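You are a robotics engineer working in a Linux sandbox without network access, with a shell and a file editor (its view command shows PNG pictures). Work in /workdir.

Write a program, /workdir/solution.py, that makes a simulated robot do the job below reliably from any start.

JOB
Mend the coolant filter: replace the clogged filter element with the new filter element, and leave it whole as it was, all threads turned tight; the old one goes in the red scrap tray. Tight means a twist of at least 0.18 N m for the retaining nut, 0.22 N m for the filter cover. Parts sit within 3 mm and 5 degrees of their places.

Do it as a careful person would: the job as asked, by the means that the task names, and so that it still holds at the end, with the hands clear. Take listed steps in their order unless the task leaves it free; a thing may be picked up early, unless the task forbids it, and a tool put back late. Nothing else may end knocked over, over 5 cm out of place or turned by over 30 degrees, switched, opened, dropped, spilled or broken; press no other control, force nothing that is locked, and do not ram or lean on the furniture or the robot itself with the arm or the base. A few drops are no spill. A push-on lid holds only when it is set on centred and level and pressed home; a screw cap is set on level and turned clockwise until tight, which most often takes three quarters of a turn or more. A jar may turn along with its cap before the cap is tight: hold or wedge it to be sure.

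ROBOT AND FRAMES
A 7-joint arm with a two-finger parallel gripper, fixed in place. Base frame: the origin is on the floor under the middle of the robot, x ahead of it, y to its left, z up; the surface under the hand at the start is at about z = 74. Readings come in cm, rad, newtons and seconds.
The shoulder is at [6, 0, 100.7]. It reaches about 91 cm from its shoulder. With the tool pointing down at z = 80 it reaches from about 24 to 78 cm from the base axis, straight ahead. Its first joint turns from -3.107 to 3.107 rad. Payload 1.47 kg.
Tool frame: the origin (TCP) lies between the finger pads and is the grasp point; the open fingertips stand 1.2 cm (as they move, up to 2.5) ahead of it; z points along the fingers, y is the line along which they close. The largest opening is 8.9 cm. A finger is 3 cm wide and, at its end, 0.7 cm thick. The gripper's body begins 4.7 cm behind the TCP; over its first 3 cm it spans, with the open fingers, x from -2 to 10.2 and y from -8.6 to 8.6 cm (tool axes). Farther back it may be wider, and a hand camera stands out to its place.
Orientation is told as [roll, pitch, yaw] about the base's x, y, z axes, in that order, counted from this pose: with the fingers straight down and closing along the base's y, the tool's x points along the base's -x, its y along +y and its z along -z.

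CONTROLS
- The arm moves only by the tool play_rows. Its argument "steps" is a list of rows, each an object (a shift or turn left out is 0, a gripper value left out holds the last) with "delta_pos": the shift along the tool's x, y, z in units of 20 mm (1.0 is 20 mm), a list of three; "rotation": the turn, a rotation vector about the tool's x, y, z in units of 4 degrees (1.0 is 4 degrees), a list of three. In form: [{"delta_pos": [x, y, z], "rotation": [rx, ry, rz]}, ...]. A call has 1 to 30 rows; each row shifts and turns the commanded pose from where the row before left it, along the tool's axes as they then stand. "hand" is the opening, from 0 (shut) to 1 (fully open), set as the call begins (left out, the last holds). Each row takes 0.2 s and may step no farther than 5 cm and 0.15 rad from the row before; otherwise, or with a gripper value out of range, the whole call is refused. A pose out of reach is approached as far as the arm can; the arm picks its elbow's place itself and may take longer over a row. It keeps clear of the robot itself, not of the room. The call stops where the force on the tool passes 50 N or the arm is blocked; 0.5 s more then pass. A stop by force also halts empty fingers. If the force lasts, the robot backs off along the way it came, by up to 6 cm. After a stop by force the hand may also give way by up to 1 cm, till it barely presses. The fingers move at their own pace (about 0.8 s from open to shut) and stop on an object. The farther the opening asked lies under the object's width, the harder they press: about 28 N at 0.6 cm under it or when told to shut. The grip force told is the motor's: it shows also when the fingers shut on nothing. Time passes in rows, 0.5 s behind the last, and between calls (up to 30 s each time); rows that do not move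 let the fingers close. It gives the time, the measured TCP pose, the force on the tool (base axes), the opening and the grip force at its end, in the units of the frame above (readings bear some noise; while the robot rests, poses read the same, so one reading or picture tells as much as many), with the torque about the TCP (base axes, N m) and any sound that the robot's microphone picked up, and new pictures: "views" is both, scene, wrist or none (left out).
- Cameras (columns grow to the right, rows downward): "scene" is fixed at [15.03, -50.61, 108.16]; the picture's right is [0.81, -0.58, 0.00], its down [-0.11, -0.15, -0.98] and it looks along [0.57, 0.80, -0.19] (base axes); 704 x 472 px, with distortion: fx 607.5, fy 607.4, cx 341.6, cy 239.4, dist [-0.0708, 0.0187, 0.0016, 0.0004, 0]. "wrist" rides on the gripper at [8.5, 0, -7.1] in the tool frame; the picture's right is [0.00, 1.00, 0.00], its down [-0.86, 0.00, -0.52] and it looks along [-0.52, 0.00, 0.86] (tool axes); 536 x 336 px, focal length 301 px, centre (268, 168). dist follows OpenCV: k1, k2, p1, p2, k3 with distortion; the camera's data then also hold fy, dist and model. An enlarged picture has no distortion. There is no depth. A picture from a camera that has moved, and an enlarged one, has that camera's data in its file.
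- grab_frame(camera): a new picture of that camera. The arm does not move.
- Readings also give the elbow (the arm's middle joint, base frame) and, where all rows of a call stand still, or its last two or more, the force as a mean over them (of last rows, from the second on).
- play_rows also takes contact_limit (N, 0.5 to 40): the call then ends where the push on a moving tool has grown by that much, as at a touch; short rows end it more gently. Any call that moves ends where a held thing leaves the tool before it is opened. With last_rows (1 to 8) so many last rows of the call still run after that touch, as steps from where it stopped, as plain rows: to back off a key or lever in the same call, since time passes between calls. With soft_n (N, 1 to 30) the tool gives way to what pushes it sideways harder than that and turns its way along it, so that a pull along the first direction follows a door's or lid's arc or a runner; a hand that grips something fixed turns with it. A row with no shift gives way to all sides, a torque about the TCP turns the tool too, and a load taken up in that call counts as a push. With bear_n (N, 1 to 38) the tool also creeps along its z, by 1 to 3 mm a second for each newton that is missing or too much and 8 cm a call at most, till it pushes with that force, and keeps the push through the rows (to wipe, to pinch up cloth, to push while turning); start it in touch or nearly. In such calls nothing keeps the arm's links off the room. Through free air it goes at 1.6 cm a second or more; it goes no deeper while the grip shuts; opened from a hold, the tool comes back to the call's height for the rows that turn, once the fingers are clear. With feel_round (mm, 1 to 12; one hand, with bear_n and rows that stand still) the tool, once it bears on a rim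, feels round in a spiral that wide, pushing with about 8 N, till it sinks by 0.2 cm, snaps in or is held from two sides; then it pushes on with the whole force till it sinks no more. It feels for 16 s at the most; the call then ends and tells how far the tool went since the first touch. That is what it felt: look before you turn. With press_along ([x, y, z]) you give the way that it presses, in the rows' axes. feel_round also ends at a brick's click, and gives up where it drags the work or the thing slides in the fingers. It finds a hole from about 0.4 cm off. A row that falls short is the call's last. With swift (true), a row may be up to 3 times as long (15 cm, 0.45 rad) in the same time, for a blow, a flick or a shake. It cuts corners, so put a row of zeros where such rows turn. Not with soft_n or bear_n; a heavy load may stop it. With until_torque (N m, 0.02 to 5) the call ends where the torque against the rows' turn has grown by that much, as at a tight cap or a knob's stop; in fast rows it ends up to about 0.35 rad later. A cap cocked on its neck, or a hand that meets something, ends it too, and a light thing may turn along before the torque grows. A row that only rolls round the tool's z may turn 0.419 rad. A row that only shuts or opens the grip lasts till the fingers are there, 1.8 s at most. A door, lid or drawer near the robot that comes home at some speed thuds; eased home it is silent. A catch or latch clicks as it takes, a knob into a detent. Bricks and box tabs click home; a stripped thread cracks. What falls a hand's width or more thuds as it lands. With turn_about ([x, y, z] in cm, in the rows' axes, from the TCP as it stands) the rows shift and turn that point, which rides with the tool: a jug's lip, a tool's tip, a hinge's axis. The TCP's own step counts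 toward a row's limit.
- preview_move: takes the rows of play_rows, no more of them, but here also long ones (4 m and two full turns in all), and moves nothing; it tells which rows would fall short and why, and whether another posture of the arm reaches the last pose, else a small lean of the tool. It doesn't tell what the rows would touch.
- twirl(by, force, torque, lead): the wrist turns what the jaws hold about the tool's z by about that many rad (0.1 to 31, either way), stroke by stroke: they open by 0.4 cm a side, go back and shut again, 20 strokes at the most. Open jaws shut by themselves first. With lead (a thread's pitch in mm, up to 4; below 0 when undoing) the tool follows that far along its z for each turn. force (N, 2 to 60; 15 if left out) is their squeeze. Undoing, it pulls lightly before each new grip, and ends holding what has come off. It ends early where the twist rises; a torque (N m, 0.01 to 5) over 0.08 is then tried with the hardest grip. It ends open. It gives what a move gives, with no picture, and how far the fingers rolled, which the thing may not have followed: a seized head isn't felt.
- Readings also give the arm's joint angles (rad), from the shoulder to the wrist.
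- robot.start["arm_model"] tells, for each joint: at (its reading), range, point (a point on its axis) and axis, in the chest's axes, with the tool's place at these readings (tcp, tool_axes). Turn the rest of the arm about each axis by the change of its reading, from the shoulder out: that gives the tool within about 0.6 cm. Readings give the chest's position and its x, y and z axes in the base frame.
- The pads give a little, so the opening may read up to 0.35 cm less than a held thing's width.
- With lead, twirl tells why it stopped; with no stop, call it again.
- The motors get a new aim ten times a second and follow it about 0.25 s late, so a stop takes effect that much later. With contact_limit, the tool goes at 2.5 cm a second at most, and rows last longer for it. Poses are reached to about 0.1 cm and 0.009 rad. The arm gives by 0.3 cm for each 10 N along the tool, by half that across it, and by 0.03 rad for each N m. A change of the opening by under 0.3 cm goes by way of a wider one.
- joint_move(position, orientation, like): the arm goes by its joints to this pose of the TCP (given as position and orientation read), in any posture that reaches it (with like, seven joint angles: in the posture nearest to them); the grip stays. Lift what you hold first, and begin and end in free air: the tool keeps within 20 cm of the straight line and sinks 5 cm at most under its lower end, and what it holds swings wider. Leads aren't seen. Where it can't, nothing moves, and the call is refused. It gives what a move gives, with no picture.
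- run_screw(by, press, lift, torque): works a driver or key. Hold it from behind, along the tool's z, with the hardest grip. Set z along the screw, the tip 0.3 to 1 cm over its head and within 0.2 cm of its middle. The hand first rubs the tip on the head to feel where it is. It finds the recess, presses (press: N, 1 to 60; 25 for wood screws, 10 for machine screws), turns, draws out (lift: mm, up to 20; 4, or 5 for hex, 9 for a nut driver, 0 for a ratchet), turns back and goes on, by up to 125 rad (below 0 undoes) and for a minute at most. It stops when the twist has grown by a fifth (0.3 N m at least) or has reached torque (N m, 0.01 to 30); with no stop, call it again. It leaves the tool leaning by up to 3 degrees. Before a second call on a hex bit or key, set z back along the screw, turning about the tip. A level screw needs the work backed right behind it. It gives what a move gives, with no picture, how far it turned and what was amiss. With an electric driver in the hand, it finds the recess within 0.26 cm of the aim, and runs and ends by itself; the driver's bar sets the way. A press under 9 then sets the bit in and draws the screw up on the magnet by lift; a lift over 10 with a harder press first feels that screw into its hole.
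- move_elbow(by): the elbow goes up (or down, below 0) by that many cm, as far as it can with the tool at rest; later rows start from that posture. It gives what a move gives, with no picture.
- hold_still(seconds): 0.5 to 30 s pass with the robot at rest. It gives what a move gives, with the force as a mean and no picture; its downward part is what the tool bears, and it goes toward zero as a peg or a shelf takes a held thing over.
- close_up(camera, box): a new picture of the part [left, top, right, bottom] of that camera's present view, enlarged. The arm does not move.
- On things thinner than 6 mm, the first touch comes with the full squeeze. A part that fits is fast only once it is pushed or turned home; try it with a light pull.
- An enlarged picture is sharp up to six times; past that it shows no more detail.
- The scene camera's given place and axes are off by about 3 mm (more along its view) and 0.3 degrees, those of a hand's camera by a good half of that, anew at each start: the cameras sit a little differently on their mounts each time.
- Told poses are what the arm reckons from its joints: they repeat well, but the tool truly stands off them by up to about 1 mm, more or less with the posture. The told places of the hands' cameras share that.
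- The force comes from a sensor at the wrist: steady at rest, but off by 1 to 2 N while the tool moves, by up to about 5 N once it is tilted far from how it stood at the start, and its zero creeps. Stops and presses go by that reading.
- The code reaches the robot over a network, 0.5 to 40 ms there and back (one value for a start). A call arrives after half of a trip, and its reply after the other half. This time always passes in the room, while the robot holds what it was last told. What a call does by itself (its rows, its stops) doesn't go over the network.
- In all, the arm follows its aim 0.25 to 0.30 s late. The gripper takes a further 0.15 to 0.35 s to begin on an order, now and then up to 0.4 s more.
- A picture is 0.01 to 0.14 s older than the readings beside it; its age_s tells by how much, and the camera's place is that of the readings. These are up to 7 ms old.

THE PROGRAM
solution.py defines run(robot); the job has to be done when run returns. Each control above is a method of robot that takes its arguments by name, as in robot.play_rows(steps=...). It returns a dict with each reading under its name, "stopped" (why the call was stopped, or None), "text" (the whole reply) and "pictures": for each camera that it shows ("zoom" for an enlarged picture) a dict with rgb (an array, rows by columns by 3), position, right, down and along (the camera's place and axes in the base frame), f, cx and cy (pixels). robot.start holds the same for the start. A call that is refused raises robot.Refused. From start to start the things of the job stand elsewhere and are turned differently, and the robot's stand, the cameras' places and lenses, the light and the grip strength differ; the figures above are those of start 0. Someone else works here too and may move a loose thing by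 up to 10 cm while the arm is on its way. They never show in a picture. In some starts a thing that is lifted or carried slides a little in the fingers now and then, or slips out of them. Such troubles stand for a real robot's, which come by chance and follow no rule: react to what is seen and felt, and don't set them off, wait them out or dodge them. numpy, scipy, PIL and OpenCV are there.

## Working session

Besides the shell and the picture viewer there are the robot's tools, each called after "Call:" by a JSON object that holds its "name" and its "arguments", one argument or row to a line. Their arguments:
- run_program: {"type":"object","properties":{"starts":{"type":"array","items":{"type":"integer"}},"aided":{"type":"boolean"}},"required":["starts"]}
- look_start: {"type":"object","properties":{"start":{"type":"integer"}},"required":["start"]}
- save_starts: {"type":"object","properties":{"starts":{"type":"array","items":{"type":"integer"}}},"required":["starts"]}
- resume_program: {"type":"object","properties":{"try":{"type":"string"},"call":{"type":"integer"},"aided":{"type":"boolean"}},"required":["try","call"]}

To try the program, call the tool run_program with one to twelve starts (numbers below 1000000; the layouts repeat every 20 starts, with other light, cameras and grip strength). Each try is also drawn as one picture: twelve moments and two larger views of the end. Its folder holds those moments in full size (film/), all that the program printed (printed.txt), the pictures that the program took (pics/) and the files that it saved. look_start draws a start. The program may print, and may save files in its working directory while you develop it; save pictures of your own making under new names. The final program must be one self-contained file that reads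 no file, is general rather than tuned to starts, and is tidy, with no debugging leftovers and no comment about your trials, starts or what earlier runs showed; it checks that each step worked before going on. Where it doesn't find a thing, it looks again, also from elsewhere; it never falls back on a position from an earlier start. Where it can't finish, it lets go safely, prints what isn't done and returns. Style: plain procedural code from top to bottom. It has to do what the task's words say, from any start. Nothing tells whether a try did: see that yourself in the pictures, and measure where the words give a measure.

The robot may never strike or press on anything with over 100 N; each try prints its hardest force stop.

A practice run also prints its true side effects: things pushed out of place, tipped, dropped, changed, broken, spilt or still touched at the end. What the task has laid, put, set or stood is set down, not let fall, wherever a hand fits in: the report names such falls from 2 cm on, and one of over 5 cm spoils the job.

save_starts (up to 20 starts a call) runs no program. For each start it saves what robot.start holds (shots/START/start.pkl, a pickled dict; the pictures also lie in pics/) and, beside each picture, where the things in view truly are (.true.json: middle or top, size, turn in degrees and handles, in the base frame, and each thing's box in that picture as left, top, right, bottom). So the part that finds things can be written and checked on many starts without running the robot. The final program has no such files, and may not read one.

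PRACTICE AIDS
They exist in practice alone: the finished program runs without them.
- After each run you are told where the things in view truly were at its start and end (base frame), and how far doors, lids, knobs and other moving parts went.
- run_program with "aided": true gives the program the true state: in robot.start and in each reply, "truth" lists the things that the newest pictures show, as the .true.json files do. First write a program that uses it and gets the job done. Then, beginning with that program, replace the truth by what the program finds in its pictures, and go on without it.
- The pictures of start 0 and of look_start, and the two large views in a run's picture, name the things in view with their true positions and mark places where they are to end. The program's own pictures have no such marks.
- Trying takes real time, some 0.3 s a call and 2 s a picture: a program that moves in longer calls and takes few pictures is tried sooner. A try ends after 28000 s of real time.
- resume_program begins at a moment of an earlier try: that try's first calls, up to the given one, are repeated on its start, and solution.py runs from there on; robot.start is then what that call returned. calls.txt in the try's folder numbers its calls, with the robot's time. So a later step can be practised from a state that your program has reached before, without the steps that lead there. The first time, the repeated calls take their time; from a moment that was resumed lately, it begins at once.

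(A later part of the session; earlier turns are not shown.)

Call:
{"name": "run_program", "arguments": {
  "starts": [0,2,5,6,8,13,15,16,17,18,19,25]
}}

```text
start 0: the program ran to its end; ended at 573 s after 321 calls; force stops 0; side effects: none; picture: runs/020_start0/film.png
truly, at the start (base frame, cm): filter element middle [67.7, -5.9, 77.6], turned -109.0 degrees; retaining nut middle [62.0, 5.0, 86.1], turned -90.0 degrees; filter cover middle [62.0, 5.0, 83.5], turned -90.0 degrees; clogged filter element middle [62.0, 5.0, 81.6], turned -90.0 degrees; red scrap tray top [63.0, 33.0, 74.4], turned -90.0 degrees
truly, at the end (base frame, cm): filter element middle [62.0, 5.0, 81.6], turned 135.0 degrees; retaining nut middle [62.0, 5.0, 86.1], turned 8.0 degrees; filter cover middle [62.0, 5.0, 83.5], turned -143.0 degrees; clogged filter element middle [63.3, 32.9, 78.0], turned -54.0 degrees; red scrap tray top [63.0, 33.0, 74.4], turned -90.0 degrees; leaflet middle [91.2, 7.8, 87.3], turned -92.0 degrees; scrap tray middle [63.0, 33.0, 75.7], turned -90.0 degrees
[193] MISHAP the retaining nut sticks on the filter
[272] reach failed new element dz 6.31 was ([67.64 -5.99 77.6 ],[0. 0. 1.]) now -

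start 2: the program ran to its end; ended at 535 s after 297 calls; force stops 0; side effects: none; picture: runs/020_start2/film.png
truly, at the start (base frame, cm): filter element middle [66.2, 11.7, 77.6], turned 175.0 degrees; retaining nut middle [57.0, 10.0, 86.1], turned -90.0 degrees; filter cover middle [57.0, 10.0, 83.5], turned -90.0 degrees; clogged filter element middle [57.0, 10.0, 81.6], turned -90.0 degrees; red scrap tray top [58.0, 38.0, 74.4], turned -90.0 degrees
truly, at the end (base frame, cm): filter element middle [57.0, 10.0, 81.6], turned 81.0 degrees; retaining nut middle [57.0, 10.0, 86.1], turned 24.0 degrees; filter cover middle [57.0, 10.0, 83.5], turned -160.0 degrees; clogged filter element middle [58.2, 38.0, 78.0], turned -68.0 degrees; red scrap tray top [58.0, 38.0, 74.4], turned -90.0 degrees; leaflet middle [80.6, 6.2, 87.3], turned -91.0 degrees; scrap tray middle [58.0, 38.0, 75.7], turned -90.0 degrees

start 5: the program ran to its end; ended at 573 s after 314 calls; force stops 0; side effects: none; picture: runs/020_start5/film.png
truly, at the start (base frame, cm): filter element middle [54.0, -20.4, 77.6], turned 163.0 degrees; retaining nut middle [57.0, -10.0, 86.1], turned -90.0 degrees; filter cover middle [57.0, -10.0, 83.5], turned -90.0 degrees; clogged filter element middle [57.0, -10.0, 81.6], turned -90.0 degrees; red scrap tray top [58.0, 18.0, 74.4], turned -90.0 degrees; scrap tray middle [58.0, 18.0, 75.7], turned -90.0 degrees
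truly, at the end (base frame, cm): filter element middle [57.0, -9.9, 81.6], turned 66.0 degrees; retaining nut middle [57.0, -10.0, 86.1], turned 30.0 degrees; filter cover middle [57.0, -10.0, 83.5], turned 151.0 degrees; clogged filter element middle [58.3, 18.2, 78.0], turned -62.0 degrees; red scrap tray top [58.0, 18.0, 74.4], turned -90.0 degrees; leaflet middle [85.5, -4.3, 87.3], turned -86.0 degrees; scrap tray middle [58.0, 18.0, 75.7], turned -90.0 degrees
[255] reach failed new element dz 6.31 was ([ 53.64 -20.15  77.6 ],[0. 0. 1.]) now -

start 6: the program ran to its end; ended at 581 s after 330 calls; force stops 0; side effects: none; picture: runs/020_start6/film.png
truly, at the start (base frame, cm): filter element middle [50.3, -17.0, 77.6], turned -80.0 degrees; retaining nut middle [62.0, 0.0, 86.1], turned -90.0 degrees; filter cover middle [62.0, 0.0, 83.5], turned -90.0 degrees; clogged filter element middle [62.0, 0.0, 81.6], turned -90.0 degrees; red scrap tray top [63.0, 28.0, 74.4], turned -90.0 degrees; leaflet middle [81.5, -8.9, 87.3], turned -77.0 degrees
truly, at the end (base frame, cm): filter element middle [62.0, 0.0, 81.6], turned -130.0 degrees; retaining nut middle [62.0, 0.0, 86.1], turned -67.0 degrees; filter cover middle [62.0, 0.0, 83.5], turned -136.0 degrees; clogged filter element middle [63.2, 27.9, 78.0], turned -63.0 degrees; red scrap tray top [63.0, 28.0, 74.4], turned -90.0 degrees; leaflet middle [81.5, -8.9, 87.3], turned -77.0 degrees; scrap tray middle [63.0, 28.0, 75.7], turned -90.0 degrees
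[194] MISHAP the retaining nut sticks on the filter

start 8: the program ran to its end; ended at 311 s after 196 calls; force stops 0; side effects: none; picture: runs/020_start8/film.png
truly, at the start (base frame, cm): filter element middle [23.5, -48.1, 77.6], turned 158.0 degrees; retaining nut middle [47.4, -40.3, 86.1], turned -135.0 degrees; filter cover middle [47.4, -40.3, 83.5], turned -135.0 degrees; clogged filter element middle [47.4, -40.3, 81.6], turned -135.0 degrees; red scrap tray top [67.9, -21.2, 74.4], turned -135.0 degrees
truly, at the end (base frame, cm): filter element middle [23.5, -48.1, 77.6], turned 158.0 degrees; retaining nut middle [46.5, -17.2, 74.9], turned 4.0 degrees; filter cover middle [36.4, -29.5, 79.5], turned -66.0 degrees; clogged filter element middle [67.5, -20.9, 78.0], turned -102.0 degrees
[95] MISHAP the filter cover sticks on the filter
[285] MISHAP the arm was held up
[290] MISHAP the arm was held up
[296] MISHAP the arm was held up
[301] MISHAP the arm was held up
[306] MISHAP the arm was held up
Stopped: the arm was held up. Not done: fit the new element; screw the nut tight; screw the cover tight.

start 13: the program ran to its end; ended at 566 s after 309 calls; force stops 0; side effects: none; picture: runs/020_start13/film.png
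truly, at the start (base frame, cm): filter element middle [47.3, 24.8, 77.6], turned 84.0 degrees; retaining nut middle [54.4, 40.3, 86.1], turned -45.0 degrees; filter cover middle [54.4, 40.3, 83.5], turned -45.0 degrees; clogged filter element middle [54.4, 40.3, 81.6], turned -45.0 degrees
truly, at the end (base frame, cm): filter element middle [54.4, 40.3, 81.6], turned 21.0 degrees; retaining nut middle [54.4, 40.3, 86.1], turned 60.0 degrees; filter cover middle [54.4, 40.3, 83.5], turned -133.0 degrees; clogged filter element middle [35.7, 61.0, 78.0], turned -22.0 degrees; red scrap tray top [35.4, 60.8, 74.4], turned -45.0 degrees; leaflet middle [70.6, 56.8, 87.3], turned -38.0 degrees; scrap tray middle [35.4, 60.8, 75.7], turned -45.0 degrees

start 15: the program ran to its end; ended at 607 s after 334 calls; force stops 0; side effects: none; picture: runs/020_start15/film.png
truly, at the start (base frame, cm): filter element middle [60.2, -26.6, 77.6], turned -107.0 degrees; retaining nut middle [62.0, -5.0, 86.1], turned -90.0 degrees; filter cover middle [62.0, -5.0, 83.5], turned -90.0 degrees; clogged filter element middle [62.0, -5.0, 81.6], turned -90.0 degrees; red scrap tray top [63.0, 23.0, 74.4], turned -90.0 degrees
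truly, at the end (base frame, cm): filter element middle [62.0, -5.0, 81.6], turned -164.0 degrees; retaining nut middle [62.0, -5.0, 86.1], turned -103.0 degrees; filter cover middle [62.0, -5.0, 83.5], turned 158.0 degrees; clogged filter element middle [63.2, 22.8, 78.0], turned -62.0 degrees; red scrap tray top [63.0, 23.0, 74.4], turned -90.0 degrees; leaflet middle [84.9, 7.1, 87.3], turned -91.0 degrees; scrap tray middle [63.0, 23.0, 75.7], turned -90.0 degrees
[311] reach failed retaining nut dz 3.86 was ([45.14 11.99 74.9 ],[0. 0. 1.]) now ([42.72 18.99 74.9 ],[0. 0. 1.])
[336] MISHAP the retaining nut sits askew in the fingers

start 16: the program ran to its end; ended at 534 s after 293 calls; force stops 0; side effects: none; picture: runs/020_start16/film.png
truly, at the start (base frame, cm): filter element middle [48.5, -8.1, 77.6], turned -86.0 degrees; retaining nut middle [57.0, 0.0, 86.1], turned -90.0 degrees; filter cover middle [57.0, 0.0, 83.5], turned -90.0 degrees; clogged filter element middle [57.0, 0.0, 81.6], turned -90.0 degrees; red scrap tray top [58.0, 28.0, 74.4], turned -90.0 degrees; leaflet middle [78.1, -12.4, 87.3], turned -70.0 degrees
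truly, at the end (base frame, cm): filter element middle [57.0, 0.0, 81.6], turned -98.0 degrees; retaining nut middle [57.0, 0.0, 86.1], turned 19.0 degrees; filter cover middle [57.0, 0.0, 83.5], turned 156.0 degrees; clogged filter element middle [58.3, 27.9, 78.0], turned -58.0 degrees; red scrap tray top [58.0, 28.0, 74.4], turned -90.0 degrees; leaflet middle [78.1, -12.4, 87.3], turned -70.0 degrees; scrap tray middle [58.0, 28.0, 75.7], turned -90.0 degrees

start 17: the program ran to its end; ended at 687 s after 389 calls; force stops 0; side effects: none; picture: runs/020_start17/film.png
truly, at the start (base frame, cm): filter element middle [48.5, -11.0, 77.6], turned 91.0 degrees; retaining nut middle [62.0, 0.0, 86.1], turned -90.0 degrees; filter cover middle [62.0, 0.0, 83.5], turned -90.0 degrees; clogged filter element middle [62.0, 0.0, 81.6], turned -90.0 degrees; red scrap tray top [63.0, 28.0, 74.4], turned -90.0 degrees
truly, at the end (base frame, cm): filter element middle [62.0, 0.0, 81.6], turned 85.0 degrees; retaining nut middle [62.0, 0.0, 86.1], turned 82.0 degrees; filter cover middle [62.0, 0.0, 83.5], turned 152.0 degrees; clogged filter element middle [63.2, 27.9, 78.0], turned -61.0 degrees; red scrap tray top [63.0, 28.0, 74.4], turned -90.0 degrees; leaflet middle [89.5, -10.4, 87.3], turned -81.0 degrees; scrap tray middle [63.0, 28.0, 75.7], turned -90.0 degrees
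[311] MISHAP the retaining nut slipped out of the fingers
[380] reach failed retaining nut dz 3.85 was ([ 47.   -14.98  74.89],[0.09 0.08 0.99]) now ([ 45.18 -20.73  75.34],[-0.88  0.48  0.  ])
[385] reach failed retaining nut dz 10.67 was ([ 45.18 -20.73  75.34],[-0.88  0.48  0.  ]) now ([ 45.16 -21.32  74.89],[0. 0. 1.])

start 18: the program ran to its end; ended at 600 s after 347 calls; force stops 0; side effects: none; picture: runs/020_start18/film.png
truly, at the start (base frame, cm): filter element middle [49.5, -13.1, 77.6], turned 25.0 degrees; retaining nut middle [57.0, 5.0, 86.1], turned -90.0 degrees; filter cover middle [57.0, 5.0, 83.5], turned -90.0 degrees; clogged filter element middle [57.0, 5.0, 81.6], turned -90.0 degrees; red scrap tray top [58.0, 33.0, 74.4], turned -90.0 degrees; scrap tray middle [58.0, 33.0, 75.7], turned -90.0 degrees
truly, at the end (base frame, cm): filter element middle [57.0, 5.0, 81.6], turned 30.0 degrees; retaining nut middle [57.0, 5.0, 86.1], turned -35.0 degrees; filter cover middle [57.0, 5.0, 83.5], turned 149.0 degrees; clogged filter element middle [58.2, 32.9, 78.0], turned -59.0 degrees; red scrap tray top [58.0, 33.0, 74.4], turned -90.0 degrees; leaflet middle [85.3, -3.7, 87.3], turned -88.0 degrees; scrap tray middle [58.0, 33.0, 75.7], turned -90.0 degrees
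[195] MISHAP the retaining nut sticks on the filter
[344] MISHAP the retaining nut sits askew in the fingers

start 19: the program ran to its end; ended at 529 s after 297 calls; force stops 0; side effects: none; picture: runs/020_start19/film.png
truly, at the start (base frame, cm): filter element middle [71.6, -8.6, 77.6], turned 18.0 degrees; retaining nut middle [62.0, -5.0, 86.1], turned -90.0 degrees; filter cover middle [62.0, -5.0, 83.5], turned -90.0 degrees; clogged filter element middle [62.0, -5.0, 81.6], turned -90.0 degrees; red scrap tray top [63.0, 23.0, 74.4], turned -90.0 degrees
truly, at the end (base frame, cm): filter element middle [62.0, -5.0, 81.6], turned -73.0 degrees; retaining nut middle [62.0, -5.0, 86.1], turned 3.0 degrees; filter cover middle [62.0, -5.0, 83.5], turned -141.0 degrees; clogged filter element middle [63.5, 22.8, 78.0], turned -63.0 degrees; red scrap tray top [63.0, 23.0, 74.4], turned -90.0 degrees; leaflet middle [85.7, -16.2, 87.3], turned -90.0 degrees; scrap tray middle [63.0, 23.0, 75.7], turned -90.0 degrees

start 25: the program ran to its end; ended at 557 s after 307 calls; force stops 0; side effects: none; picture: runs/020_start25/film.png
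truly, at the start (base frame, cm): filter element middle [54.0, -20.4, 77.6], turned 163.0 degrees; retaining nut middle [57.0, -10.0, 86.1], turned -90.0 degrees; filter cover middle [57.0, -10.0, 83.5], turned -90.0 degrees; clogged filter element middle [57.0, -10.0, 81.6], turned -90.0 degrees; red scrap tray top [58.0, 18.0, 74.4], turned -90.0 degrees
truly, at the end (base frame, cm): filter element middle [57.0, -10.0, 81.6], turned 106.0 degrees; retaining nut middle [57.0, -10.0, 86.1], turned -55.0 degrees; filter cover middle [57.0, -10.0, 83.5], turned -131.0 degrees; clogged filter element middle [58.2, 17.9, 78.0], turned -62.0 degrees; red scrap tray top [58.0, 18.0, 74.4], turned -90.0 degrees; leaflet middle [85.5, -4.3, 87.3], turned -86.0 degrees; scrap tray middle [58.0, 18.0, 75.7], turned -90.0 degrees
```

```bash
cd /workdir && ls && wc -l dev/main.py dev/tail.py && sed -n 1,380p dev/main.py
```

```text
__pycache__
dev
pics
runs
shots
solution.py
start0
 1067 dev/main.py
   57 dev/tail.py
 1124 total
"""Replaces the clogged element of the coolant filter.

All things are found with the hand's camera, by matching the outlines of their known shapes.
Lengths are in cm, angles in rad, forces in N and twists in N m.
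"""
import cv2
import numpy as np
from scipy.spatial.transform import Rotation

# ---------------------------------------------------------------- the things

# Ranges of log brightness, log red/green and log blue/green, all counted from the bench's grey.
COLOURS = {
    "blue": ((-9, 9), (-9, -0.15), (0.15, 9)),
    "white": ((-0.1, 9), (-0.06, 0.1), (-0.16, 0.06)),
    "pleat": ((-1.0, 0.3), (0.0, 0.1), (-0.18, -0.07)),
    "dark": ((-9, -0.9), (-0.2, 0.5), (-0.9, 0.2)),
    "brown": ((-1.5, 0.3), (0.09, 0.25), (-0.36, -0.18)),
    "dirt": ((-9, -0.9), (0.11, 0.4), (-0.45, -0.15)),
    "brass": ((-1.7, 9), (0.05, 0.4), (-9, -0.4)),
    "red": ((-9, 9), (0.5, 9), (-0.35, 0.3)),
    "black": ((-9, -0.4), (-0.1, 0.12), (-0.15, 0.1)),
    "paper": ((0.2, 9), (-0.06, 0.12), (-0.16, 0.06)),
    "bench": ((-0.35, 0.25), (-0.04, 0.04), (-0.04, 0.04)),
    "clear": ((-9, 9), (-9, 9), (-9, 9)),
}
COLOUR_NAMES = list(COLOURS)

# Loose parts are stacks of cylinders (from, to, radius, colour).
# grip: the TCP's height over the top; aslant: the part's middle in the tool frame in a slanting grip;
# seat: the height of its foot over the bench when fitted; thread: how far it screws down.
COVER = dict(name="filter cover", colour="blue", height=11.0, radius=2.9, grip=-1.1, aslant=(-3.6, 0, 3.1),
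             seat=4.0, pitch=0.2, thread=0.6, twist=0.33,
             sections=[(0, 1.5, 2.82, "blue"), (9, 10.8, 2.88, "blue"), (10.8, 11, 2.75, "blue"),
                       (-0.01, 1.51, 2.45, "clear")])
NUT = dict(name="retaining nut", colour="brass", height=1.8, radius=1.35, grip=1.2, aslant=(-0.2, 0, 2.3),
           seat=11.2, pitch=0.125, thread=0.75, twist=0.33,
           sections=[(0, 0.28, 1.43, "brass"), (0.28, 1.8, 1.31, "brass"), (0.05, 1.75, 0.37, "dark")])
NEW = dict(name="new element", colour="pleat", height=7.2, radius=2.0, grip=-0.8, aslant=(0, 0, 1.5), seat=4.0,
           sections=[(0, 0.5, 1.97, "white"), (0.5, 6.7, 1.94, "pleat"), (6.7, 7.2, 1.97, "white"),
                     (0.15, 7.05, 0.76, "dark")])
OLD = dict(NEW, name="clogged element", colour="dirt",
           sections=[(0, 0.5, 1.97, "brown"), (0.5, 6.7, 1.94, "dirt"), (6.7, 7.2, 1.97, "brown"),
                     (0.15, 7.05, 0.76, "dark")])
PARTS = (COVER, NUT, NEW, OLD)

# Flat things are lines of corners, at a height over the bench.
PLATE = dict(name="filter", colour="black", height=0.6,
             corners=[(7.5, -5, 0), (7.5, 5, 0), (-7.5, 5, 0), (-7.5, -5, 0), (7.5, -5, 0)])
TRAY = dict(name="scrap tray", colour="red", height=3.5,
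            corners=[(8.3, -6.3, 0), (8.3, 6.3, 0), (-8.3, 6.3, 0), (-8.3, -6.3, 0), (8.3, -6.3, 0)])
LEAFLET = dict(name="leaflet", colour="paper", height=0.1,
               corners=[(-21, 8, 11.4), (-21, 0, 0), (21, 0, 0), (21, 8, 11.4)])

ROUGH_BENCH = 74.0      # measured more closely on the filter
STUD_TOP = 12.7         # over the bench
CEILING = 30.0          # over the bench; the fingers clear everything from here on
FOUND, SURE = 0.28, 0.45    # outline scores
STROKE = 5.0            # of the wrist, between two grips on a thread
CAMERA_LOW, CAMERA_HIGH = np.radians(35), np.radians(-55)   # tool tilts, a quarter turn apart

UP = np.array([0.0, 0.0, 1.0])
FLAT = np.array([1.0, 1.0, 0.0])
LEVEL = np.eye(3)[:2]

state = {}      # the robot, its last reading and commanded pose, what it holds, the camera's errors
places = {}     # name -> (middle, axis) of each thing whose place is known


class Mishap(Exception):
    """A step did not go as it should."""


def unit(vectors):
    return vectors / (np.linalg.norm(vectors, axis=-1, keepdims=True) + 1e-12)


def level(angle):
    return np.array([np.cos(angle), np.sin(angle), 0.0])


def bearing(vector):
    return np.arctan2(vector[1], vector[0])


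def wrap(angle):
    return (angle + np.pi) % (2 * np.pi) - np.pi


def frame_along(axis):
    return np.array([axis, np.cross(UP, axis), UP])


def above(point, height):
    """The point at this height over the bench."""
    return point * FLAT + UP * (state["bench"] + height)


def on_post(height):
    return above(state["post"], height)


def seated(part):
    return on_post(part["seat"] + part["height"] / 2), UP


def is_on_post(centre):
    return np.linalg.norm((centre - state["post"]) * FLAT) < 1.5


# ---------------------------------------------------------------- pictures

def look():
    """A picture from the hand's camera, as colours counted from the bench's and a map of edge directions."""
    view = dict(state["robot"].grab_frame(camera="wrist")["pictures"]["wrist"])
    axes = np.array([view["right"], view["down"], view["along"]], float)
    view["position"] = np.array(view["position"], float) + state["camera"][:3] @ axes
    view["axes"] = Rotation.from_rotvec(state["camera"][3:] @ axes).apply(axes)
    light = np.log(cv2.GaussianBlur(view["rgb"].astype(np.float32), (0, 0), 0.8) + 8)
    light -= state.setdefault("cast", np.median(light[:len(light) // 2].reshape(-1, 3), axis=0))
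    tone = np.dstack([light.mean(2), light[..., 0] - light[..., 1], light[..., 2] - light[..., 1]])
    grey = (np.hypot(tone[..., 1], tone[..., 2]) < 0.08) & (np.abs(tone[..., 0] + 0.1) < 0.4)
    tone[..., 0] -= np.median(tone[..., 0][grey]) if grey.any() else 0
    dx, dy = (cv2.Sobel(tone, cv2.CV_32F, *way) * np.float32([1, 2, 2]) / 8 for way in ((1, 0), (0, 1)))
    doubled = np.dstack([(dx * dx - dy * dy).sum(2), (2 * dx * dy).sum(2)])
    peak = cv2.dilate(np.linalg.norm(doubled, axis=2), np.ones((5, 5), np.uint8))
    view.update(tone=tone, colours={}, edges={0: doubled / (peak + 0.0005)[..., None]})
    return view


def colour(view, name):
    """How well each pixel has this colour, from 0 to 1."""
    if name not in view["colours"]:
        low, high = np.float32(COLOURS[name]).T
        off = np.maximum(low - view["tone"], view["tone"] - high) / np.float32([0.3, 0.07, 0.07])
        likeness = np.clip(1 - off, 0, 1).prod(2)
        if name == "brass":
            glare = (view["tone"][..., 0] > 0.55) | (view["rgb"].max(2) > 245)
            likeness = np.maximum(likeness, 0.7 * glare)
        view["colours"][name] = likeness.astype(np.float32)
    return view["colours"][name]


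def project(view, points):
    seen = (points - view["position"]) @ view["axes"].T
    return seen[..., :2] / np.maximum(seen[..., 2:], 0.1) * view["f"] + (view["cx"], view["cy"])


def on_plane(view, pixels, z):
    rays = view["axes"][2] + (pixels - (view["cx"], view["cy"])) / view["f"] @ view["axes"][:2]
    return view["position"] + rays * (z - view["position"][2]) / np.minimum(rays[..., 2:], -0.05)


def sample(image, pixels):
    return cv2.remap(image, pixels.astype(np.float32), None, cv2.INTER_LINEAR)


# ---------------------------------------------------------------- outlines

def colours_hit(part, eye, rays):
    """The colour that each ray meets first on the part (-1: none), in the part's own frame."""
    nearest, found = np.full(len(rays), np.inf), np.full(len(rays), -1)
    a, b = (rays[:, :2] ** 2).sum(1) + 1e-9, rays[:, :2] @ eye[:2]
    for z0, z1, radius, name in part["sections"]:
        square = b * b - a * (eye[:2] @ eye[:2] - radius ** 2)
        root = np.sqrt(np.maximum(square, 0))
        ends = (np.array([[z0], [z1]]) - eye[2]) / (rays[:, 2] + 1e-9)
        enter = np.maximum(ends.min(0), (-b - root) / a)
        leave = np.minimum(ends.max(0), (root - b) / a)
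        sunk = 0.5 if name == "dark" else 0     # a bore shows through its chamfer
        hit = (square > 0) & (enter < leave) & (enter - sunk < nearest)
        nearest[hit], found[hit] = enter[hit], COLOUR_NAMES.index(name)
    return found


def outline(view, thing, centre, axis):
    """The thing's visible edges: points (from its middle), steps along them and the colours on both sides."""
    points, steps = [], []
    if "corners" in thing:
        corners = np.array(thing["corners"]) @ frame_along(axis)
        for a, b in zip(corners, corners[1:]):
            points += list(np.linspace(a, b, 22)[1:-1])
            steps += [(b - a) / 21] * 20
        return np.array(points), np.array(steps), np.tile([COLOUR_NAMES.index(thing["colour"]), -1], (len(points), 1))
    sight = view["position"] - centre
    across = sight - (sight @ axis) * axis + 1e-6
    frame = np.array([unit(across), np.cross(axis, unit(across)), axis])
    eye = frame @ sight + UP * thing["height"] / 2
    for z0, z1, radius, name in thing["sections"]:
        angles, gap = np.linspace(0, 2 * np.pi, 12 + 2 * int(7 * radius), endpoint=False, retstep=True)
        rim = radius * np.stack([np.cos(angles), np.sin(angles), 0 * angles], 1)
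        points += [rim + UP * z0, rim + UP * z1]
        steps += [np.cross(UP, rim) * gap * (2 if name == "dark" else 1)] * 2
        count = int(np.ceil((z1 - z0) / 0.4))
        line = np.outer(z0 + (z1 - z0) * (np.arange(count) + 0.5) / count, UP)
        flank = np.arccos(min(1, radius / eye[0]))
        points += [line + radius * level(flank), line + radius * level(-flank)]
        steps += [np.tile(UP * (z1 - z0) / count, (count, 1))] * 2
    points, steps = np.concatenate(points), np.concatenate(steps)
    normals = unit(np.cross(steps, points - eye))
    probe = 2.5 * np.linalg.norm(sight) / view["f"]
    rays = np.concatenate([points + side * normals - eye for side in (0.015, -0.015, probe, -probe)])
    seen = colours_hit(thing, eye, unit(rays)).reshape(4, -1).T
    keep = (seen[:, 0] != seen[:, 1]) & (seen[:, 2] != seen[:, 3]) & (seen[:, :2] != COLOUR_NAMES.index("clear")).all(1)
    return (points[keep] - UP * thing["height"] / 2) @ frame, steps[keep] @ frame, seen[keep, 2:]


def match(view, points, steps, sides, blur):
    """For each row of outline points, the share that lies on edges of the right direction and colours."""
    if blur not in view["edges"]:
        view["edges"][blur] = cv2.GaussianBlur(view["edges"][0], (0, 0), blur) * float(np.hypot(1, blur / 1.1))
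    pixels = project(view, points).astype(np.float32)
    middle = points.mean(0)
    ways = project(view, middle + steps / 2) - project(view, middle - steps / 2)
    lengths = np.linalg.norm(ways, axis=1)
    normals = np.float32(unit(ways)[:, ::-1] * (1, -1))
    edges = sample(view["edges"][blur], pixels)
    scores = edges[..., 0] * (normals[:, 0] ** 2 - normals[:, 1] ** 2) + edges[..., 1] * 2 * normals.prod(1)
    scores = np.minimum(scores, 1)
    for side, sign in ((0, 1), (1, -1)):
        for index in set(sides[:, side]) - {-1}:
            chosen = sides[:, side] == index
            beside = pixels[:, chosen] + sign * (2.5 + 0.2 * blur) * normals[chosen]
            scores[:, chosen] *= 0.1 + 0.9 * sample(colour(view, COLOUR_NAMES[index]), beside)
    return scores @ lengths / (lengths.sum() + 1e-9)


def refine(view, thing, centre, axis, shifts, turns=(), spread=1.0):
    """The best (score, middle, axis) nearby. The thing may move along the shifts and turn about the turns."""
    random = np.random.default_rng(0)
    shifts, turns = np.reshape(shifts, (-1, 3)), np.reshape(turns, (-1, 3))
    freedoms = len(shifts) + len(turns)
    pixel = np.linalg.norm(centre - view["position"]) / view["f"]
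    while spread > 0.3 * pixel:
        points, steps, sides = outline(view, thing, centre, axis)
        draws = random.uniform(-spread, spread, (300, freedoms))
        draws[0] = 0
        centres = centre + draws[:, :len(shifts)] @ shifts
        rotations = Rotation.from_rotvec(draws[:, len(shifts):] @ turns).as_matrix()
        blur = 3 if spread > 7 * pixel else 1.5 if spread > 2 * pixel else 0.7
        best = match(view, centres[:, None] + points @ rotations.transpose(0, 2, 1), steps, sides, blur).argmax()
        centre, axis = centres[best], rotations[best] @ axis
        spread *= 0.6 if freedoms < 4 else 0.8
    points, steps, sides = outline(view, thing, centre, axis)
    return float(match(view, (centre + points)[None], steps, sides, 1.5)[0]), centre, axis


def best_of(fits):
    return max(fits, key=lambda fit: fit[0], default=(0.0, None, None))


def search(view, thing, stances):
    """The likeliest fits all over the picture, for stances given as (height over the bench, axis)."""
    rows, columns = view["rgb"].shape[:2]
    present = colour(view, thing["colour"])
    tile = np.mgrid[0:48:4, 0:48:4].reshape(2, -1).T
    guesses = []
    for top in range(0, rows, 48):
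        for left in range(0, columns, 48):
            if present[max(0, top - 16):top + 64, max(0, left - 16):left + 64].sum() < 60:
                continue
            for height, axis in stances:
                centres = on_plane(view, tile + (left, top), state["bench"] + height)
                points, steps, sides = outline(view, thing, centres.mean(0), axis)
                scores = match(view, centres[:, None] + points, steps, sides, 3)
                guesses.append((scores.max(), centres[scores.argmax()], axis))
    fits = []
    for _, centre, axis in sorted(guesses, key=lambda guess: -guess[0]):
        if len(fits) == 8:
            break
        if "corners" in thing or not is_hidden(view, thing, centre):
            fits.append(refine(view, thing, centre, axis, LEVEL, UP * (0.1 if "corners" in thing else 0.25), 0.8))
    return fits


# ---------------------------------------------------------------- what stands on the bench

def solids(skip):
    """The known things but one, as boxes: (middle, axes, half sizes, radius around their third axis)."""
    boxes = []
    if PLATE["name"] in places:
        axes = frame_along(places[PLATE["name"]][1])
        boxes += [(on_post(0), axes, (7.5, 5, 0.6), 0),         # plate
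                  (on_post(0), axes, (4.7, 3.6, 4.0), 0),       # block
                  (on_post(0), axes, (8.2, 1.1, 3.4), 0),       # fittings
                  (on_post(0), axes, (0, 0, 5.2), 2.6),         # neck
                  (on_post(0), axes, (0, 0, STUD_TOP), 0.7)]    # post
    if TRAY["name"] in places:
        centre, axis = places[TRAY["name"]]
        axes = frame_along(axis)
        for side in (1, -1):
            boxes += [(above(centre + side * 8.1 * axes[0], 0), axes, (0.3, 6.3, 3.5), 0),
                      (above(centre + side * 6.1 * axes[1], 0), axes, (8.3, 0.3, 3.5), 0)]
    if LEAFLET["name"] in places:
        centre, axis = places[LEAFLET["name"]]
        slope = unit(np.array([0, 8, 11.4]) @ frame_along(axis))
        face = np.cross(axis, slope)
        boxes.append((centre + 16 * slope - 4 * face, np.array([axis, slope, face]), (21.5, 16.5, 4.2), 0))
    for part in PARTS:
        if part is not skip and part["name"] in places:
            centre, axis = places[part["name"]]
            across = unit(np.cross(axis, (0.6, 0.7, 0.4)))
            axes = np.array([across, np.cross(axis, across), axis])
            boxes.append((centre, axes, (0, 0, part["height"] / 2), part["radius"]))
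    return boxes


def distance(points, skip=None):
    """From each point to the nearest known thing; below zero inside of one."""
    nearest = np.full(points.shape[:-1], 99.0)
    for centre, axes, half, radius in solids(skip):
        out = np.abs((points - centre) @ axes.T) - half
        side = np.linalg.norm(np.maximum(out[..., :2], 0), axis=-1) + np.minimum(out[..., :2].max(-1), 0) - radius
        outside = np.hypot(np.maximum(side, 0), np.maximum(out[..., 2], 0))
        nearest = np.minimum(nearest, outside + np.minimum(np.maximum(side, out[..., 2]), 0))
    return nearest


def is_hidden(view, part, centre):
    sight = centre + np.outer(np.arange(0, 36, 0.6), unit(view["position"] - centre))
    return distance(sight, part).min() < 0


def is_over(thing, point, margin=0.0):
    if thing["name"] not in places:
        return False
    centre, axis = places[thing["name"]]
    return np.all(np.abs(frame_along(axis)[:2] @ (point - centre)) < np.abs(thing["corners"][0][:2]) - margin)


def resting(part, point, axis):
    """The middle of a part that stands or lies at this point."""
    floor = 0.4 if is_over(TRAY, point) else 0.6 if is_over(PLATE, point) else 0
    return above(point, floor + (part["height"] / 2 if abs(axis[2]) > 0.7 else part["radius"]))


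def map_bench(views):
    """Spots around the filter, each with the room to the nearest place not seen to be bare bench."""
    offsets = np.arange(-45.0, 46.0)
    grid = on_post(0) + np.stack(np.meshgrid(offsets, offsets, [0.0]), -1)[:, :, 0]
    bare = np.zeros(grid.shape[:2], bool)
    for view in views:
        rough = cv2.dilate(np.linalg.norm(view["edges"][0], axis=2), np.ones((7, 7), np.uint8))
        bare |= sample(colour(view, "bench") * (rough < 0.6), project(view, grid)) > 0.5
    bare |= distance(grid) < 3
    room = cv2.distanceTransform(np.pad(cv2.medianBlur(np.uint8(bare), 3), 1), cv2.DIST_L2, 5)[1:-1, 1:-1]
    spots, room = grid[::2, ::2].reshape(-1, 3), room[::2, ::2].ravel()
    reach = np.linalg.norm((spots - state["shoulder"]) * FLAT, axis=1)
    keep = (room > 3) & (reach > 32) & (reach < 62) & (np.linalg.norm(spots - on_post(0), axis=1) < 30)
    if not keep.any():
        raise Mishap("no bare bench to put things on")
    state["spots"], state["room"] = spots[keep], room[keep]


def free_spot():
    """A bare spot near the filter with room for the hand on all sides."""
    spots = state["spots"]
    room = np.minimum(state["room"], np.minimum(distance(spots + UP), distance(spots + UP * 8) - 2))
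    return spots[np.argmax(np.minimum(room, 10) - 0.2 * np.linalg.norm(spots - on_post(0), axis=1))]


# ---------------------------------------------------------------- the arm

def tool_axes(facing, tilt=0.0):
    """The tool's axes as columns. Its camera side faces this bearing; a tilt above zero lowers the camera."""
    x = level(facing) * np.cos(tilt) - UP * np.sin(tilt)
    z = -level(facing) * np.sin(tilt) - UP * np.cos(tilt)
    return np.array([x, np.cross(z, x), z]).T


def measured():
    reading = state["reading"]
    axes = Rotation.from_euler("xyz", reading["orientation"]).as_matrix() @ tool_axes(np.pi)
    return np.array(reading["position"], float), axes


def heading():
    return np.arctan2(state["axes"][0, 1], -state["axes"][1, 1])
```

```bash
cd /workdir && sed -n 380,760p dev/main.py
```

```text
def wrist_at(facing, point):
    """The last joint's angle, were the tool to face this way at this point."""
    swing = wrap(bearing(point - state["shoulder"]) - bearing(state["position"] - state["shoulder"]))
    return wrap(state["reading"]["joint angles"][6] + swing - facing + heading())


def facing_for(wrist, point):
    return wrist_at(wrist, point)


def within_reach(point):
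    """The point, or the nearest one at its height that the downward tool reaches."""
    out = point - state["shoulder"]
    farthest = 7.6 + np.sqrt(64.4 ** 2 - (out[2] + 24.7) ** 2)
    return state["shoulder"] + UP * out[2] + unit(out * FLAT) * np.clip(np.linalg.norm(out[:2]), 24, farthest)


def fingertips(opening):
    """How far they stand ahead of the TCP."""
    return 2.6 - 0.017 * opening ** 2


def gaps(points, axes, opening, skip=None):
    """Distances from balls that fill the hand and its load to the known things, for each TCP point."""
    half = opening / 2
    balls = [(0, 0, z, 4.8) for z in (-11, -18, -26)]
    balls += [(x, y, -7, 2.3) for x in (0, 4, 8) for y in (-3, 0, 3)]
    for side in (1, -1):
        balls += [(x, side * (half + 0.4), fingertips(opening) - 0.6, 0.6) for x in (-0.9, 0, 0.9)]
        balls += [(x, side * (half + y), z, r) for x in (-0.6, 0.6) for y, z, r in ((0.7, 0, 0.9), (1.1, -2.2, 1.2))]
        balls.append((0, side * (half + 2.2), -5, 2))
    held = state["held"]
    if held:
        reach = (held["part"]["height"] - held["part"]["radius"]) / 2
        balls += [(*(held["centre"] + k * reach * held["axis"]), held["part"]["radius"]) for k in (-1, 0, 1)]
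    balls = np.array(balls)
    return distance(points[..., None, :] + balls[:, :3] @ axes.T, skip) - balls[:, 3]


def crowding(points, axes, opening, skip=None):
    return (np.maximum(1.5 - gaps(points, axes, opening, skip), 0) ** 2).sum(-1)


def rows_to(poses):
    """Rows that lead through these poses, rounded as the robot rounds them, and the pose at their end."""
    rows, position, axes = [], state["position"], state["axes"]
    for next_position, next_axes in poses:
        shift = np.round(axes.T @ (next_position - position), 2)
        turn = np.round(Rotation.from_matrix(axes.T @ next_axes).as_rotvec(), 3)
        rows.append({"delta_pos": (shift / 2).tolist(), "rotation": (np.degrees(turn) / 4).tolist()})
        position, axes = position + axes @ shift, axes @ Rotation.from_rotvec(turn).as_matrix()
    return rows, position, axes


def play(poses, **options):
    """Runs the poses and tells whether that was stopped early. Notices a slipped load and a blocked arm."""
    rows, position, axes = rows_to(poses)
    reading = state["reading"] = state["robot"].play_rows(steps=rows or [{}], **options)
    reached, reached_axes = measured()
    short = np.linalg.norm(reached - position) > 0.8 or Rotation.from_matrix(axes.T @ reached_axes).magnitude() > 0.1
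    yielded = reading["stopped"] or "soft_n" in options or "bear_n" in options
    state["position"], state["axes"] = (reached, reached_axes) if yielded or short else (position, axes)
    held = state["held"]
    if held and (reading["opening"] < held["width"] - 0.9 or "left the tool" in (reading["stopped"] or "")):
        state["held"] = None
        raise Mishap(f"the {held['part']['name']} slipped out of the fingers")
    guarded = {"contact_limit", "until_torque", "bear_n"} & set(options)
    if (short and not yielded) or (reading["stopped"] and not guarded):
        raise Mishap("the arm was held up")
    return bool(reading["stopped"])


def move(target=None, turn=0.0, tilt=None, step=3.0, rate=0.4, **options):
    """Goes straight to the target, turning about the vertical and tilting on the way."""
    start, facing, old_tilt = state["position"], heading(), state["tilt"]
    target = start if target is None else target
    tilt = old_tilt if tilt is None else tilt
    length = np.linalg.norm(target - start)
    askew = Rotation.from_matrix(state["axes"].T @ tool_axes(facing, old_tilt)).magnitude() > 0.002
    if tilt or old_tilt or length > 0.08 * abs(turn):
        rate = 0.13
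    elif askew:
        play([(start, tool_axes(facing))])
    count = int(max(1, np.ceil(length / step), np.ceil(np.hypot(turn, tilt - old_tilt) / rate)))
    poses = [(start + (target - start) * k, tool_axes(facing + turn * k, old_tilt + (tilt - old_tilt) * k))
             for k in np.linspace(0, 1, count + 1)[1:]]
    if not tilt and not old_tilt:
        poses = [(within_reach(position), axes) for position, axes in poses]
    try:
        return any(play(poses[first:first + 30], **options) for first in range(0, count, 30))
    finally:
        lean = np.arctan2(-state["axes"][2, 0], -state["axes"][2, 2])
        state["tilt"] = tilt if abs(lean - tilt) < 0.1 else lean


def rise(height, **options):
    return move(state["position"] + UP * height, **options)


def set_hand(opening):
    play([], hand=min(1.0, opening / 8.9))


def wind_wrist(angle):
    move(turn=state["reading"]["joint angles"][6] - angle)


def travel(target, facing):
    """Goes up as far as the things in the way ask for, turns, goes across and comes down to the target."""
    start, opening = state["position"], state["reading"]["opening"]
    roll = state["reading"]["joint angles"][6] - wrist_at(facing, target)
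    swing = wrap(facing - heading() - roll)
    way = [(start, heading() + roll * k) for k in np.linspace(0, 1, 16)]
    way += [(start + (target - start) * k, heading() + roll + swing * k) for k in np.linspace(0, 1, 20)]
    heights = np.arange(target[2], max(target[2], state["bench"] + CEILING) + 0.5)
    clear = np.min([gaps(point * FLAT + np.outer(heights, UP), tool_axes(angle), opening).min(1)
                    for point, angle in way], axis=0) > 1.2
    z = heights[np.flatnonzero(~clear).max(initial=-1) + 1:].min(initial=heights[-1])
    if z > start[2]:
        rise(z - start[2])
    if abs(roll) > 0.4:
        move(turn=roll)
        roll = 0
    move(target * FLAT + UP * z, turn=roll + swing)
    if z > target[2]:
        move(target)


def best_facing(point, opening, facings=None, skip=None, wrist=None):
    """The facing that leaves the hand most room at this point, with the wrist near its present or given angle."""
    wrist = state["reading"]["joint angles"][6] if wrist is None else wrist
    facings = np.arange(0, 2 * np.pi, 0.1) if facings is None else facings
    return min((facing for facing in facings if abs(wrist_at(facing, point)) < 2.65),
               key=lambda facing: crowding(point, tool_axes(facing), opening, skip)
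               + 0.1 * abs(wrist_at(facing, point) - wrist))


def feel_top(expected):
    """Feels, with nearly shut fingers, how high over the bench the topmost part on the post ends."""
    opening = 1.6
    move(on_post(max(expected, STUD_TOP) + fingertips(opening) + 1.5))
    set_hand(opening)
    touched = move(on_post(expected + fingertips(opening) - 1.2), step=0.1, contact_limit=2)
    top = state["position"][2] - fingertips(opening) - state["bench"]
    move(on_post(max(expected, STUD_TOP) + 6))
    if not touched:
        raise Mishap("nothing to feel on the filter")
    return top


# ---------------------------------------------------------------- finding things

def is_two_ended(part):
    return "thread" in part


def stances(thing):
    if "corners" in thing:
        return [(thing["height"], level(angle)) for angle in np.arange(0, np.pi, 0.2)]
    signs = (1, -1) if is_two_ended(thing) else (1,)
    return ([(thing["height"] / 2, sign * UP) for sign in signs]
            + [(thing["radius"], sign * level(angle)) for sign in signs for angle in np.arange(0, np.pi, np.pi / 10)])


def fit_near(view, part, centre, axis):
    """The part's best fit near this pose: at rest either way round or, if clearly better, leaning."""
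    if is_on_post(centre):
        return fit_on_post(view, part)
    plain = UP * np.sign(axis[2]) if abs(axis[2]) > 0.7 else unit(axis * FLAT)
    rest = on_plane(view, project(view, centre), resting(part, centre, plain)[2])
    fits = [refine(view, part, rest, plain, LEVEL, UP * 0.25)]
    if is_two_ended(part):
        score, *pose = refine(view, part, fits[0][1], -fits[0][2], LEVEL, UP * 0.25, 0.4)
        fits.append((score - 0.04, *pose))
    score, *pose = refine(view, part, centre, axis, np.eye(3), np.eye(3) * 0.6 / part["height"] ** 0.5)
    return best_of(fits + [(score - 0.12, *pose)])


def fit_on_post(view, part):
    """The part's best fit on the filter, seated or higher up."""
    score, centre, _ = best_of(refine(view, part, seated(part)[0] + UP * lift, UP, np.eye(3) * (0.4, 0.4, 1))
                               for lift in (0, 1.2))
    upright = score, centre * UP + state["post"], UP
    score, *pose = refine(view, part, centre, UP, np.eye(3), LEVEL * 0.6 / part["height"] ** 0.5)
    return best_of([upright, (score - 0.15, *pose)])


def spot(view, thing):
    """Notes where the picture shows the thing, or forgets its place. Tells whether it was seen."""
    known = places.pop(thing["name"], None)
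    if "corners" in thing:
        fit = best_of(search(view, thing, stances(thing)))
    else:
        fit = fit_near(view, thing, *known) if known else (0.0, None, None)
        if fit[0] < SURE:
            found = best_of(search(view, thing, stances(thing)))
            if found[0] > fit[0] + 0.05:
                fit = best_of([found, fit_near(view, thing, *found[1:])])
            fit = best_of([fit, fit_on_post(view, thing)])
    if fit[0] > FOUND:
        places[thing["name"]] = fit[1:]
    return fit[0] > FOUND


def find(thing):
    """Looks from all sides, first around the hand, then around the filter."""
    if not state["held"]:
        set_hand(8.9)
    for near, offset in ((state["position"], 8), (state["post"], 0), (state["post"], -10), (state["post"], 18)):
        for wrist in np.array([2.4, 0.8, -0.8, -2.4]) * np.copysign(1, state["reading"]["joint angles"][6]):
            point = within_reach(above(near + offset * level(facing_for(wrist, near)), CEILING))
            travel(point, facing_for(wrist, point))
            if spot(look(), thing):
                return
    raise Mishap(f"the {thing['name']} is nowhere to be seen")


def find_filter():
    """Looks over the bench until the filter's cover is seen. Returns that picture and the cover's middle."""
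    for angle, side in ((0, 1), (-0.7, 1), (0.7, -1), (0, -1), (-1.3, 1), (1.3, -1)):
        point = above(state["shoulder"] + 36 * level(angle), CEILING + 8)
        state["reading"] = state["robot"].joint_move(
            position=point.tolist(), orientation=[0, 0, wrap(angle - 2.6 * side - np.pi)],
            like=[angle, -0.4, 0, 2.0, 0, 1.5, 2.6 * side])
        state["position"], state["axes"] = measured()
        view = look()
        middle = COVER["seat"] + COVER["height"] / 2
        score, centre, _ = best_of(search(view, COVER, [(middle + off, UP) for off in (-3, 0, 3)]))
        if score > FOUND:
            score, centre, _ = refine(view, COVER, centre, UP, [*LEVEL, 2 * unit(centre - view["position"])])
        if score > SURE:
            return view, centre
    raise Mishap("the filter is nowhere to be seen")


def calibrate(sightings):
    """From several sightings of the seated cover: the post's place and the errors of the camera's mount."""
    rows, values = [np.eye(6, 8) / np.array([[0.2, 0.2, 0.35, 0.005, 0.005, 0.005]]).T], [np.zeros(6)]
    for view, centre in sightings:
        ray = centre - view["position"]
        weight = (np.eye(3) - 0.7 * np.outer(unit(ray), unit(ray))) / (0.02 + 0.001 * np.linalg.norm(ray))
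        rows.append(weight @ np.hstack([-view["axes"].T, -np.cross(view["axes"], ray).T, LEVEL.T]))
        values.append(weight @ (centre - seated(COVER)[0] * UP))
    solution = np.linalg.lstsq(np.vstack(rows), np.concatenate(values), rcond=None)[0]
    state["camera"], state["post"] = solution[:6], solution[6:] @ LEVEL


def survey():
    """Finds the filter, measures the bench's height and the camera's errors, and notes all other things."""
    places.clear()
    state["camera"] = np.zeros(6)
    set_hand(8.9)
    view, centre = find_filter()
    state["post"] = centre * FLAT
    state["bench"] = centre[2] - COVER["seat"] - COVER["height"] / 2
    side = np.sign(state["reading"]["joint angles"][6])
    views, sightings = [view], []
    for height, wrist in ((CEILING, 2.4), (CEILING, 0.8), (CEILING, -0.8), (CEILING, -2.4),
                          (20, -2.2), (20, 0), (20, 2.2)):
        point = within_reach(on_post(height))
        travel(point, facing_for(side * wrist, point))
        views.append(look())
        score, centre, _ = refine(views[-1], COVER, *seated(COVER), np.eye(3), spread=1.5)
        if score > SURE:
            sightings.append((views[-1], centre))
            state["post"] = np.mean([centre for _, centre in sightings], axis=0) * FLAT
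            state["bench"] += (centre[2] - seated(COVER)[0][2]) / len(sightings)
    if len(sightings) < 4:
        raise Mishap("the filter cannot be made out well enough")
    top = COVER["seat"] + COVER["height"]
    state["bench"] += feel_top(top) - top
    calibrate(sightings)

    angles = np.arange(0, np.pi, 0.26)
    plate = best_of(refine(view, PLATE, on_post(PLATE["height"]), level(angle), LEVEL * 0.5, UP * 0.15)
                    for view in views[:3] for angle in angles)
    places[PLATE["name"]] = on_post(PLATE["height"]), plate[2]
    for part in (COVER, NUT, OLD):
        places[part["name"]] = seated(part)
    front = bearing(plate[2] * np.sign(np.cross(plate[2], state["post"])[2]))
    leaning = [(LEAFLET["height"], level(front + angle)) for angle in np.arange(-0.49, 0.5, 0.07)]
    for thing, poses in ((LEAFLET, leaning), (TRAY, stances(TRAY)), (NEW, stances(NEW)[:1])):
        score, *pose = best_of(fit for view in views[:5] for fit in search(view, thing, poses))
        if score > 0.38:
            places[thing["name"]] = tuple(pose)
    for thing in (TRAY, NEW):
        if thing["name"] not in places:
            find(thing)
    map_bench(views[:5])


# ---------------------------------------------------------------- picking up and setting down

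def close_on(part, width):
    """Shuts the fingers and tells whether they are as far apart as the part is wide."""
    set_hand(0)
    return abs(state["reading"]["opening"] - width) < 0.5


def hold(part):
    """Notes that the part is now in the hand, and how."""
    centre, axis = places.pop(part["name"])
    position, axes = measured()
    state["held"] = dict(part=part, width=state["reading"]["opening"], axis=axes.T @ axis,
                         centre=axes.T @ (centre - position) * (1, 0, 1))


def grip_point(part):
    """Where the TCP goes for a grip from above, and how high the part's top is."""
    centre, axis = places[part["name"]]
    if abs(axis[2]) > 0.7:
        top = centre + axis * np.sign(axis[2]) * part["height"] / 2
        return top + UP * part["grip"], top[2]
    depth = min(1.1, part["radius"] - 0.55)
    return centre + UP * (fingertips(2 * part["radius"]) - depth), centre[2] + part["radius"]


def reach_for(part, attempt):
    """Brings the open fingers around a loose part, looking again on the way down.

    Returns the width to be gripped, or None if the part is no longer where and how it was.
    """
    centre, axis = places[part["name"]]
    point, top = grip_point(part)
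    width, facings = 2 * part["radius"], None
    if abs(axis[2]) < 0.98:
        facings = bearing(axis) + np.arange(4) * np.pi / 2
        facings = facings[::2] if part["height"] > 8 or attempt < 2 else facings
    opening = min(8.9, width + 2.4)
    facing = best_facing(point, opening, facings, part, wrist=[None, 1.2, -1.2, 0, 2.4, -2.4][attempt % 6])
    if abs(axis[2]) < 0.7 and abs(level(facing) @ axis) < 0.5:
        width = part["height"]
        opening = min(8.9, width + 2.4)
    set_hand(opening)
    travel(point + UP * 9, facing)
    for height in (top + fingertips(opening) + 0.8 - point[2], 0, None):
        if not spot(look(), part):
            return None
        seen, seen_axis = places[part["name"]]
        if np.linalg.norm(seen - centre) > 1.5 or abs(seen_axis @ axis) < 0.9:
            return None
        if height is None:
            return width
        point = grip_point(part)[0]
        turn = 0 if abs(axis[2]) > 0.7 else wrap(4 * (bearing(seen_axis) - heading())) / 4
        move(point * FLAT + state["position"] * UP, turn=turn)
        if move(point + UP * height, step=0.5, contact_limit=2.5) and state["position"][2] > point[2] + 0.6:
            return None


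def is_screwed_on():
    """Pulls lightly at what the fingers hold."""
    before = state["reading"]
    rise(0.45)
    pull = before["force"][2] - state["reading"]["force"][2]
    risen = state["reading"]["position"][2] - before["position"][2]
    rise(-0.45)
    return pull > 2.5 and risen < 0.35


def stroke(part, angle, **options):
    """Turns a threaded part, following its thread; above zero undoes it."""
    return move(state["position"] + UP * part["pitch"] * angle / (2 * np.pi), turn=angle, **options)


def regrip(part, wrist):
    """Opens a little, centres on the post, winds the wrist and grips again."""
    set_hand(2 * part["radius"] + 1.4)
    centred = state["position"] * UP + state["post"]
    if np.linalg.norm(centred - state["position"]) > 0.04:
        move(centred)
    wind_wrist(wrist)
    state["idle twist"] = state["reading"]["ft_torque"][2]
    if not close_on(part, 2 * part["radius"]):
        places.pop(part["name"], None)
        raise Mishap(f"the {part['name']} is not between the fingers")


def take_off_post(part):
    """Grips a part that sits on the filter, unscrews it as far as needed and lifts it clear of the stud."""
```

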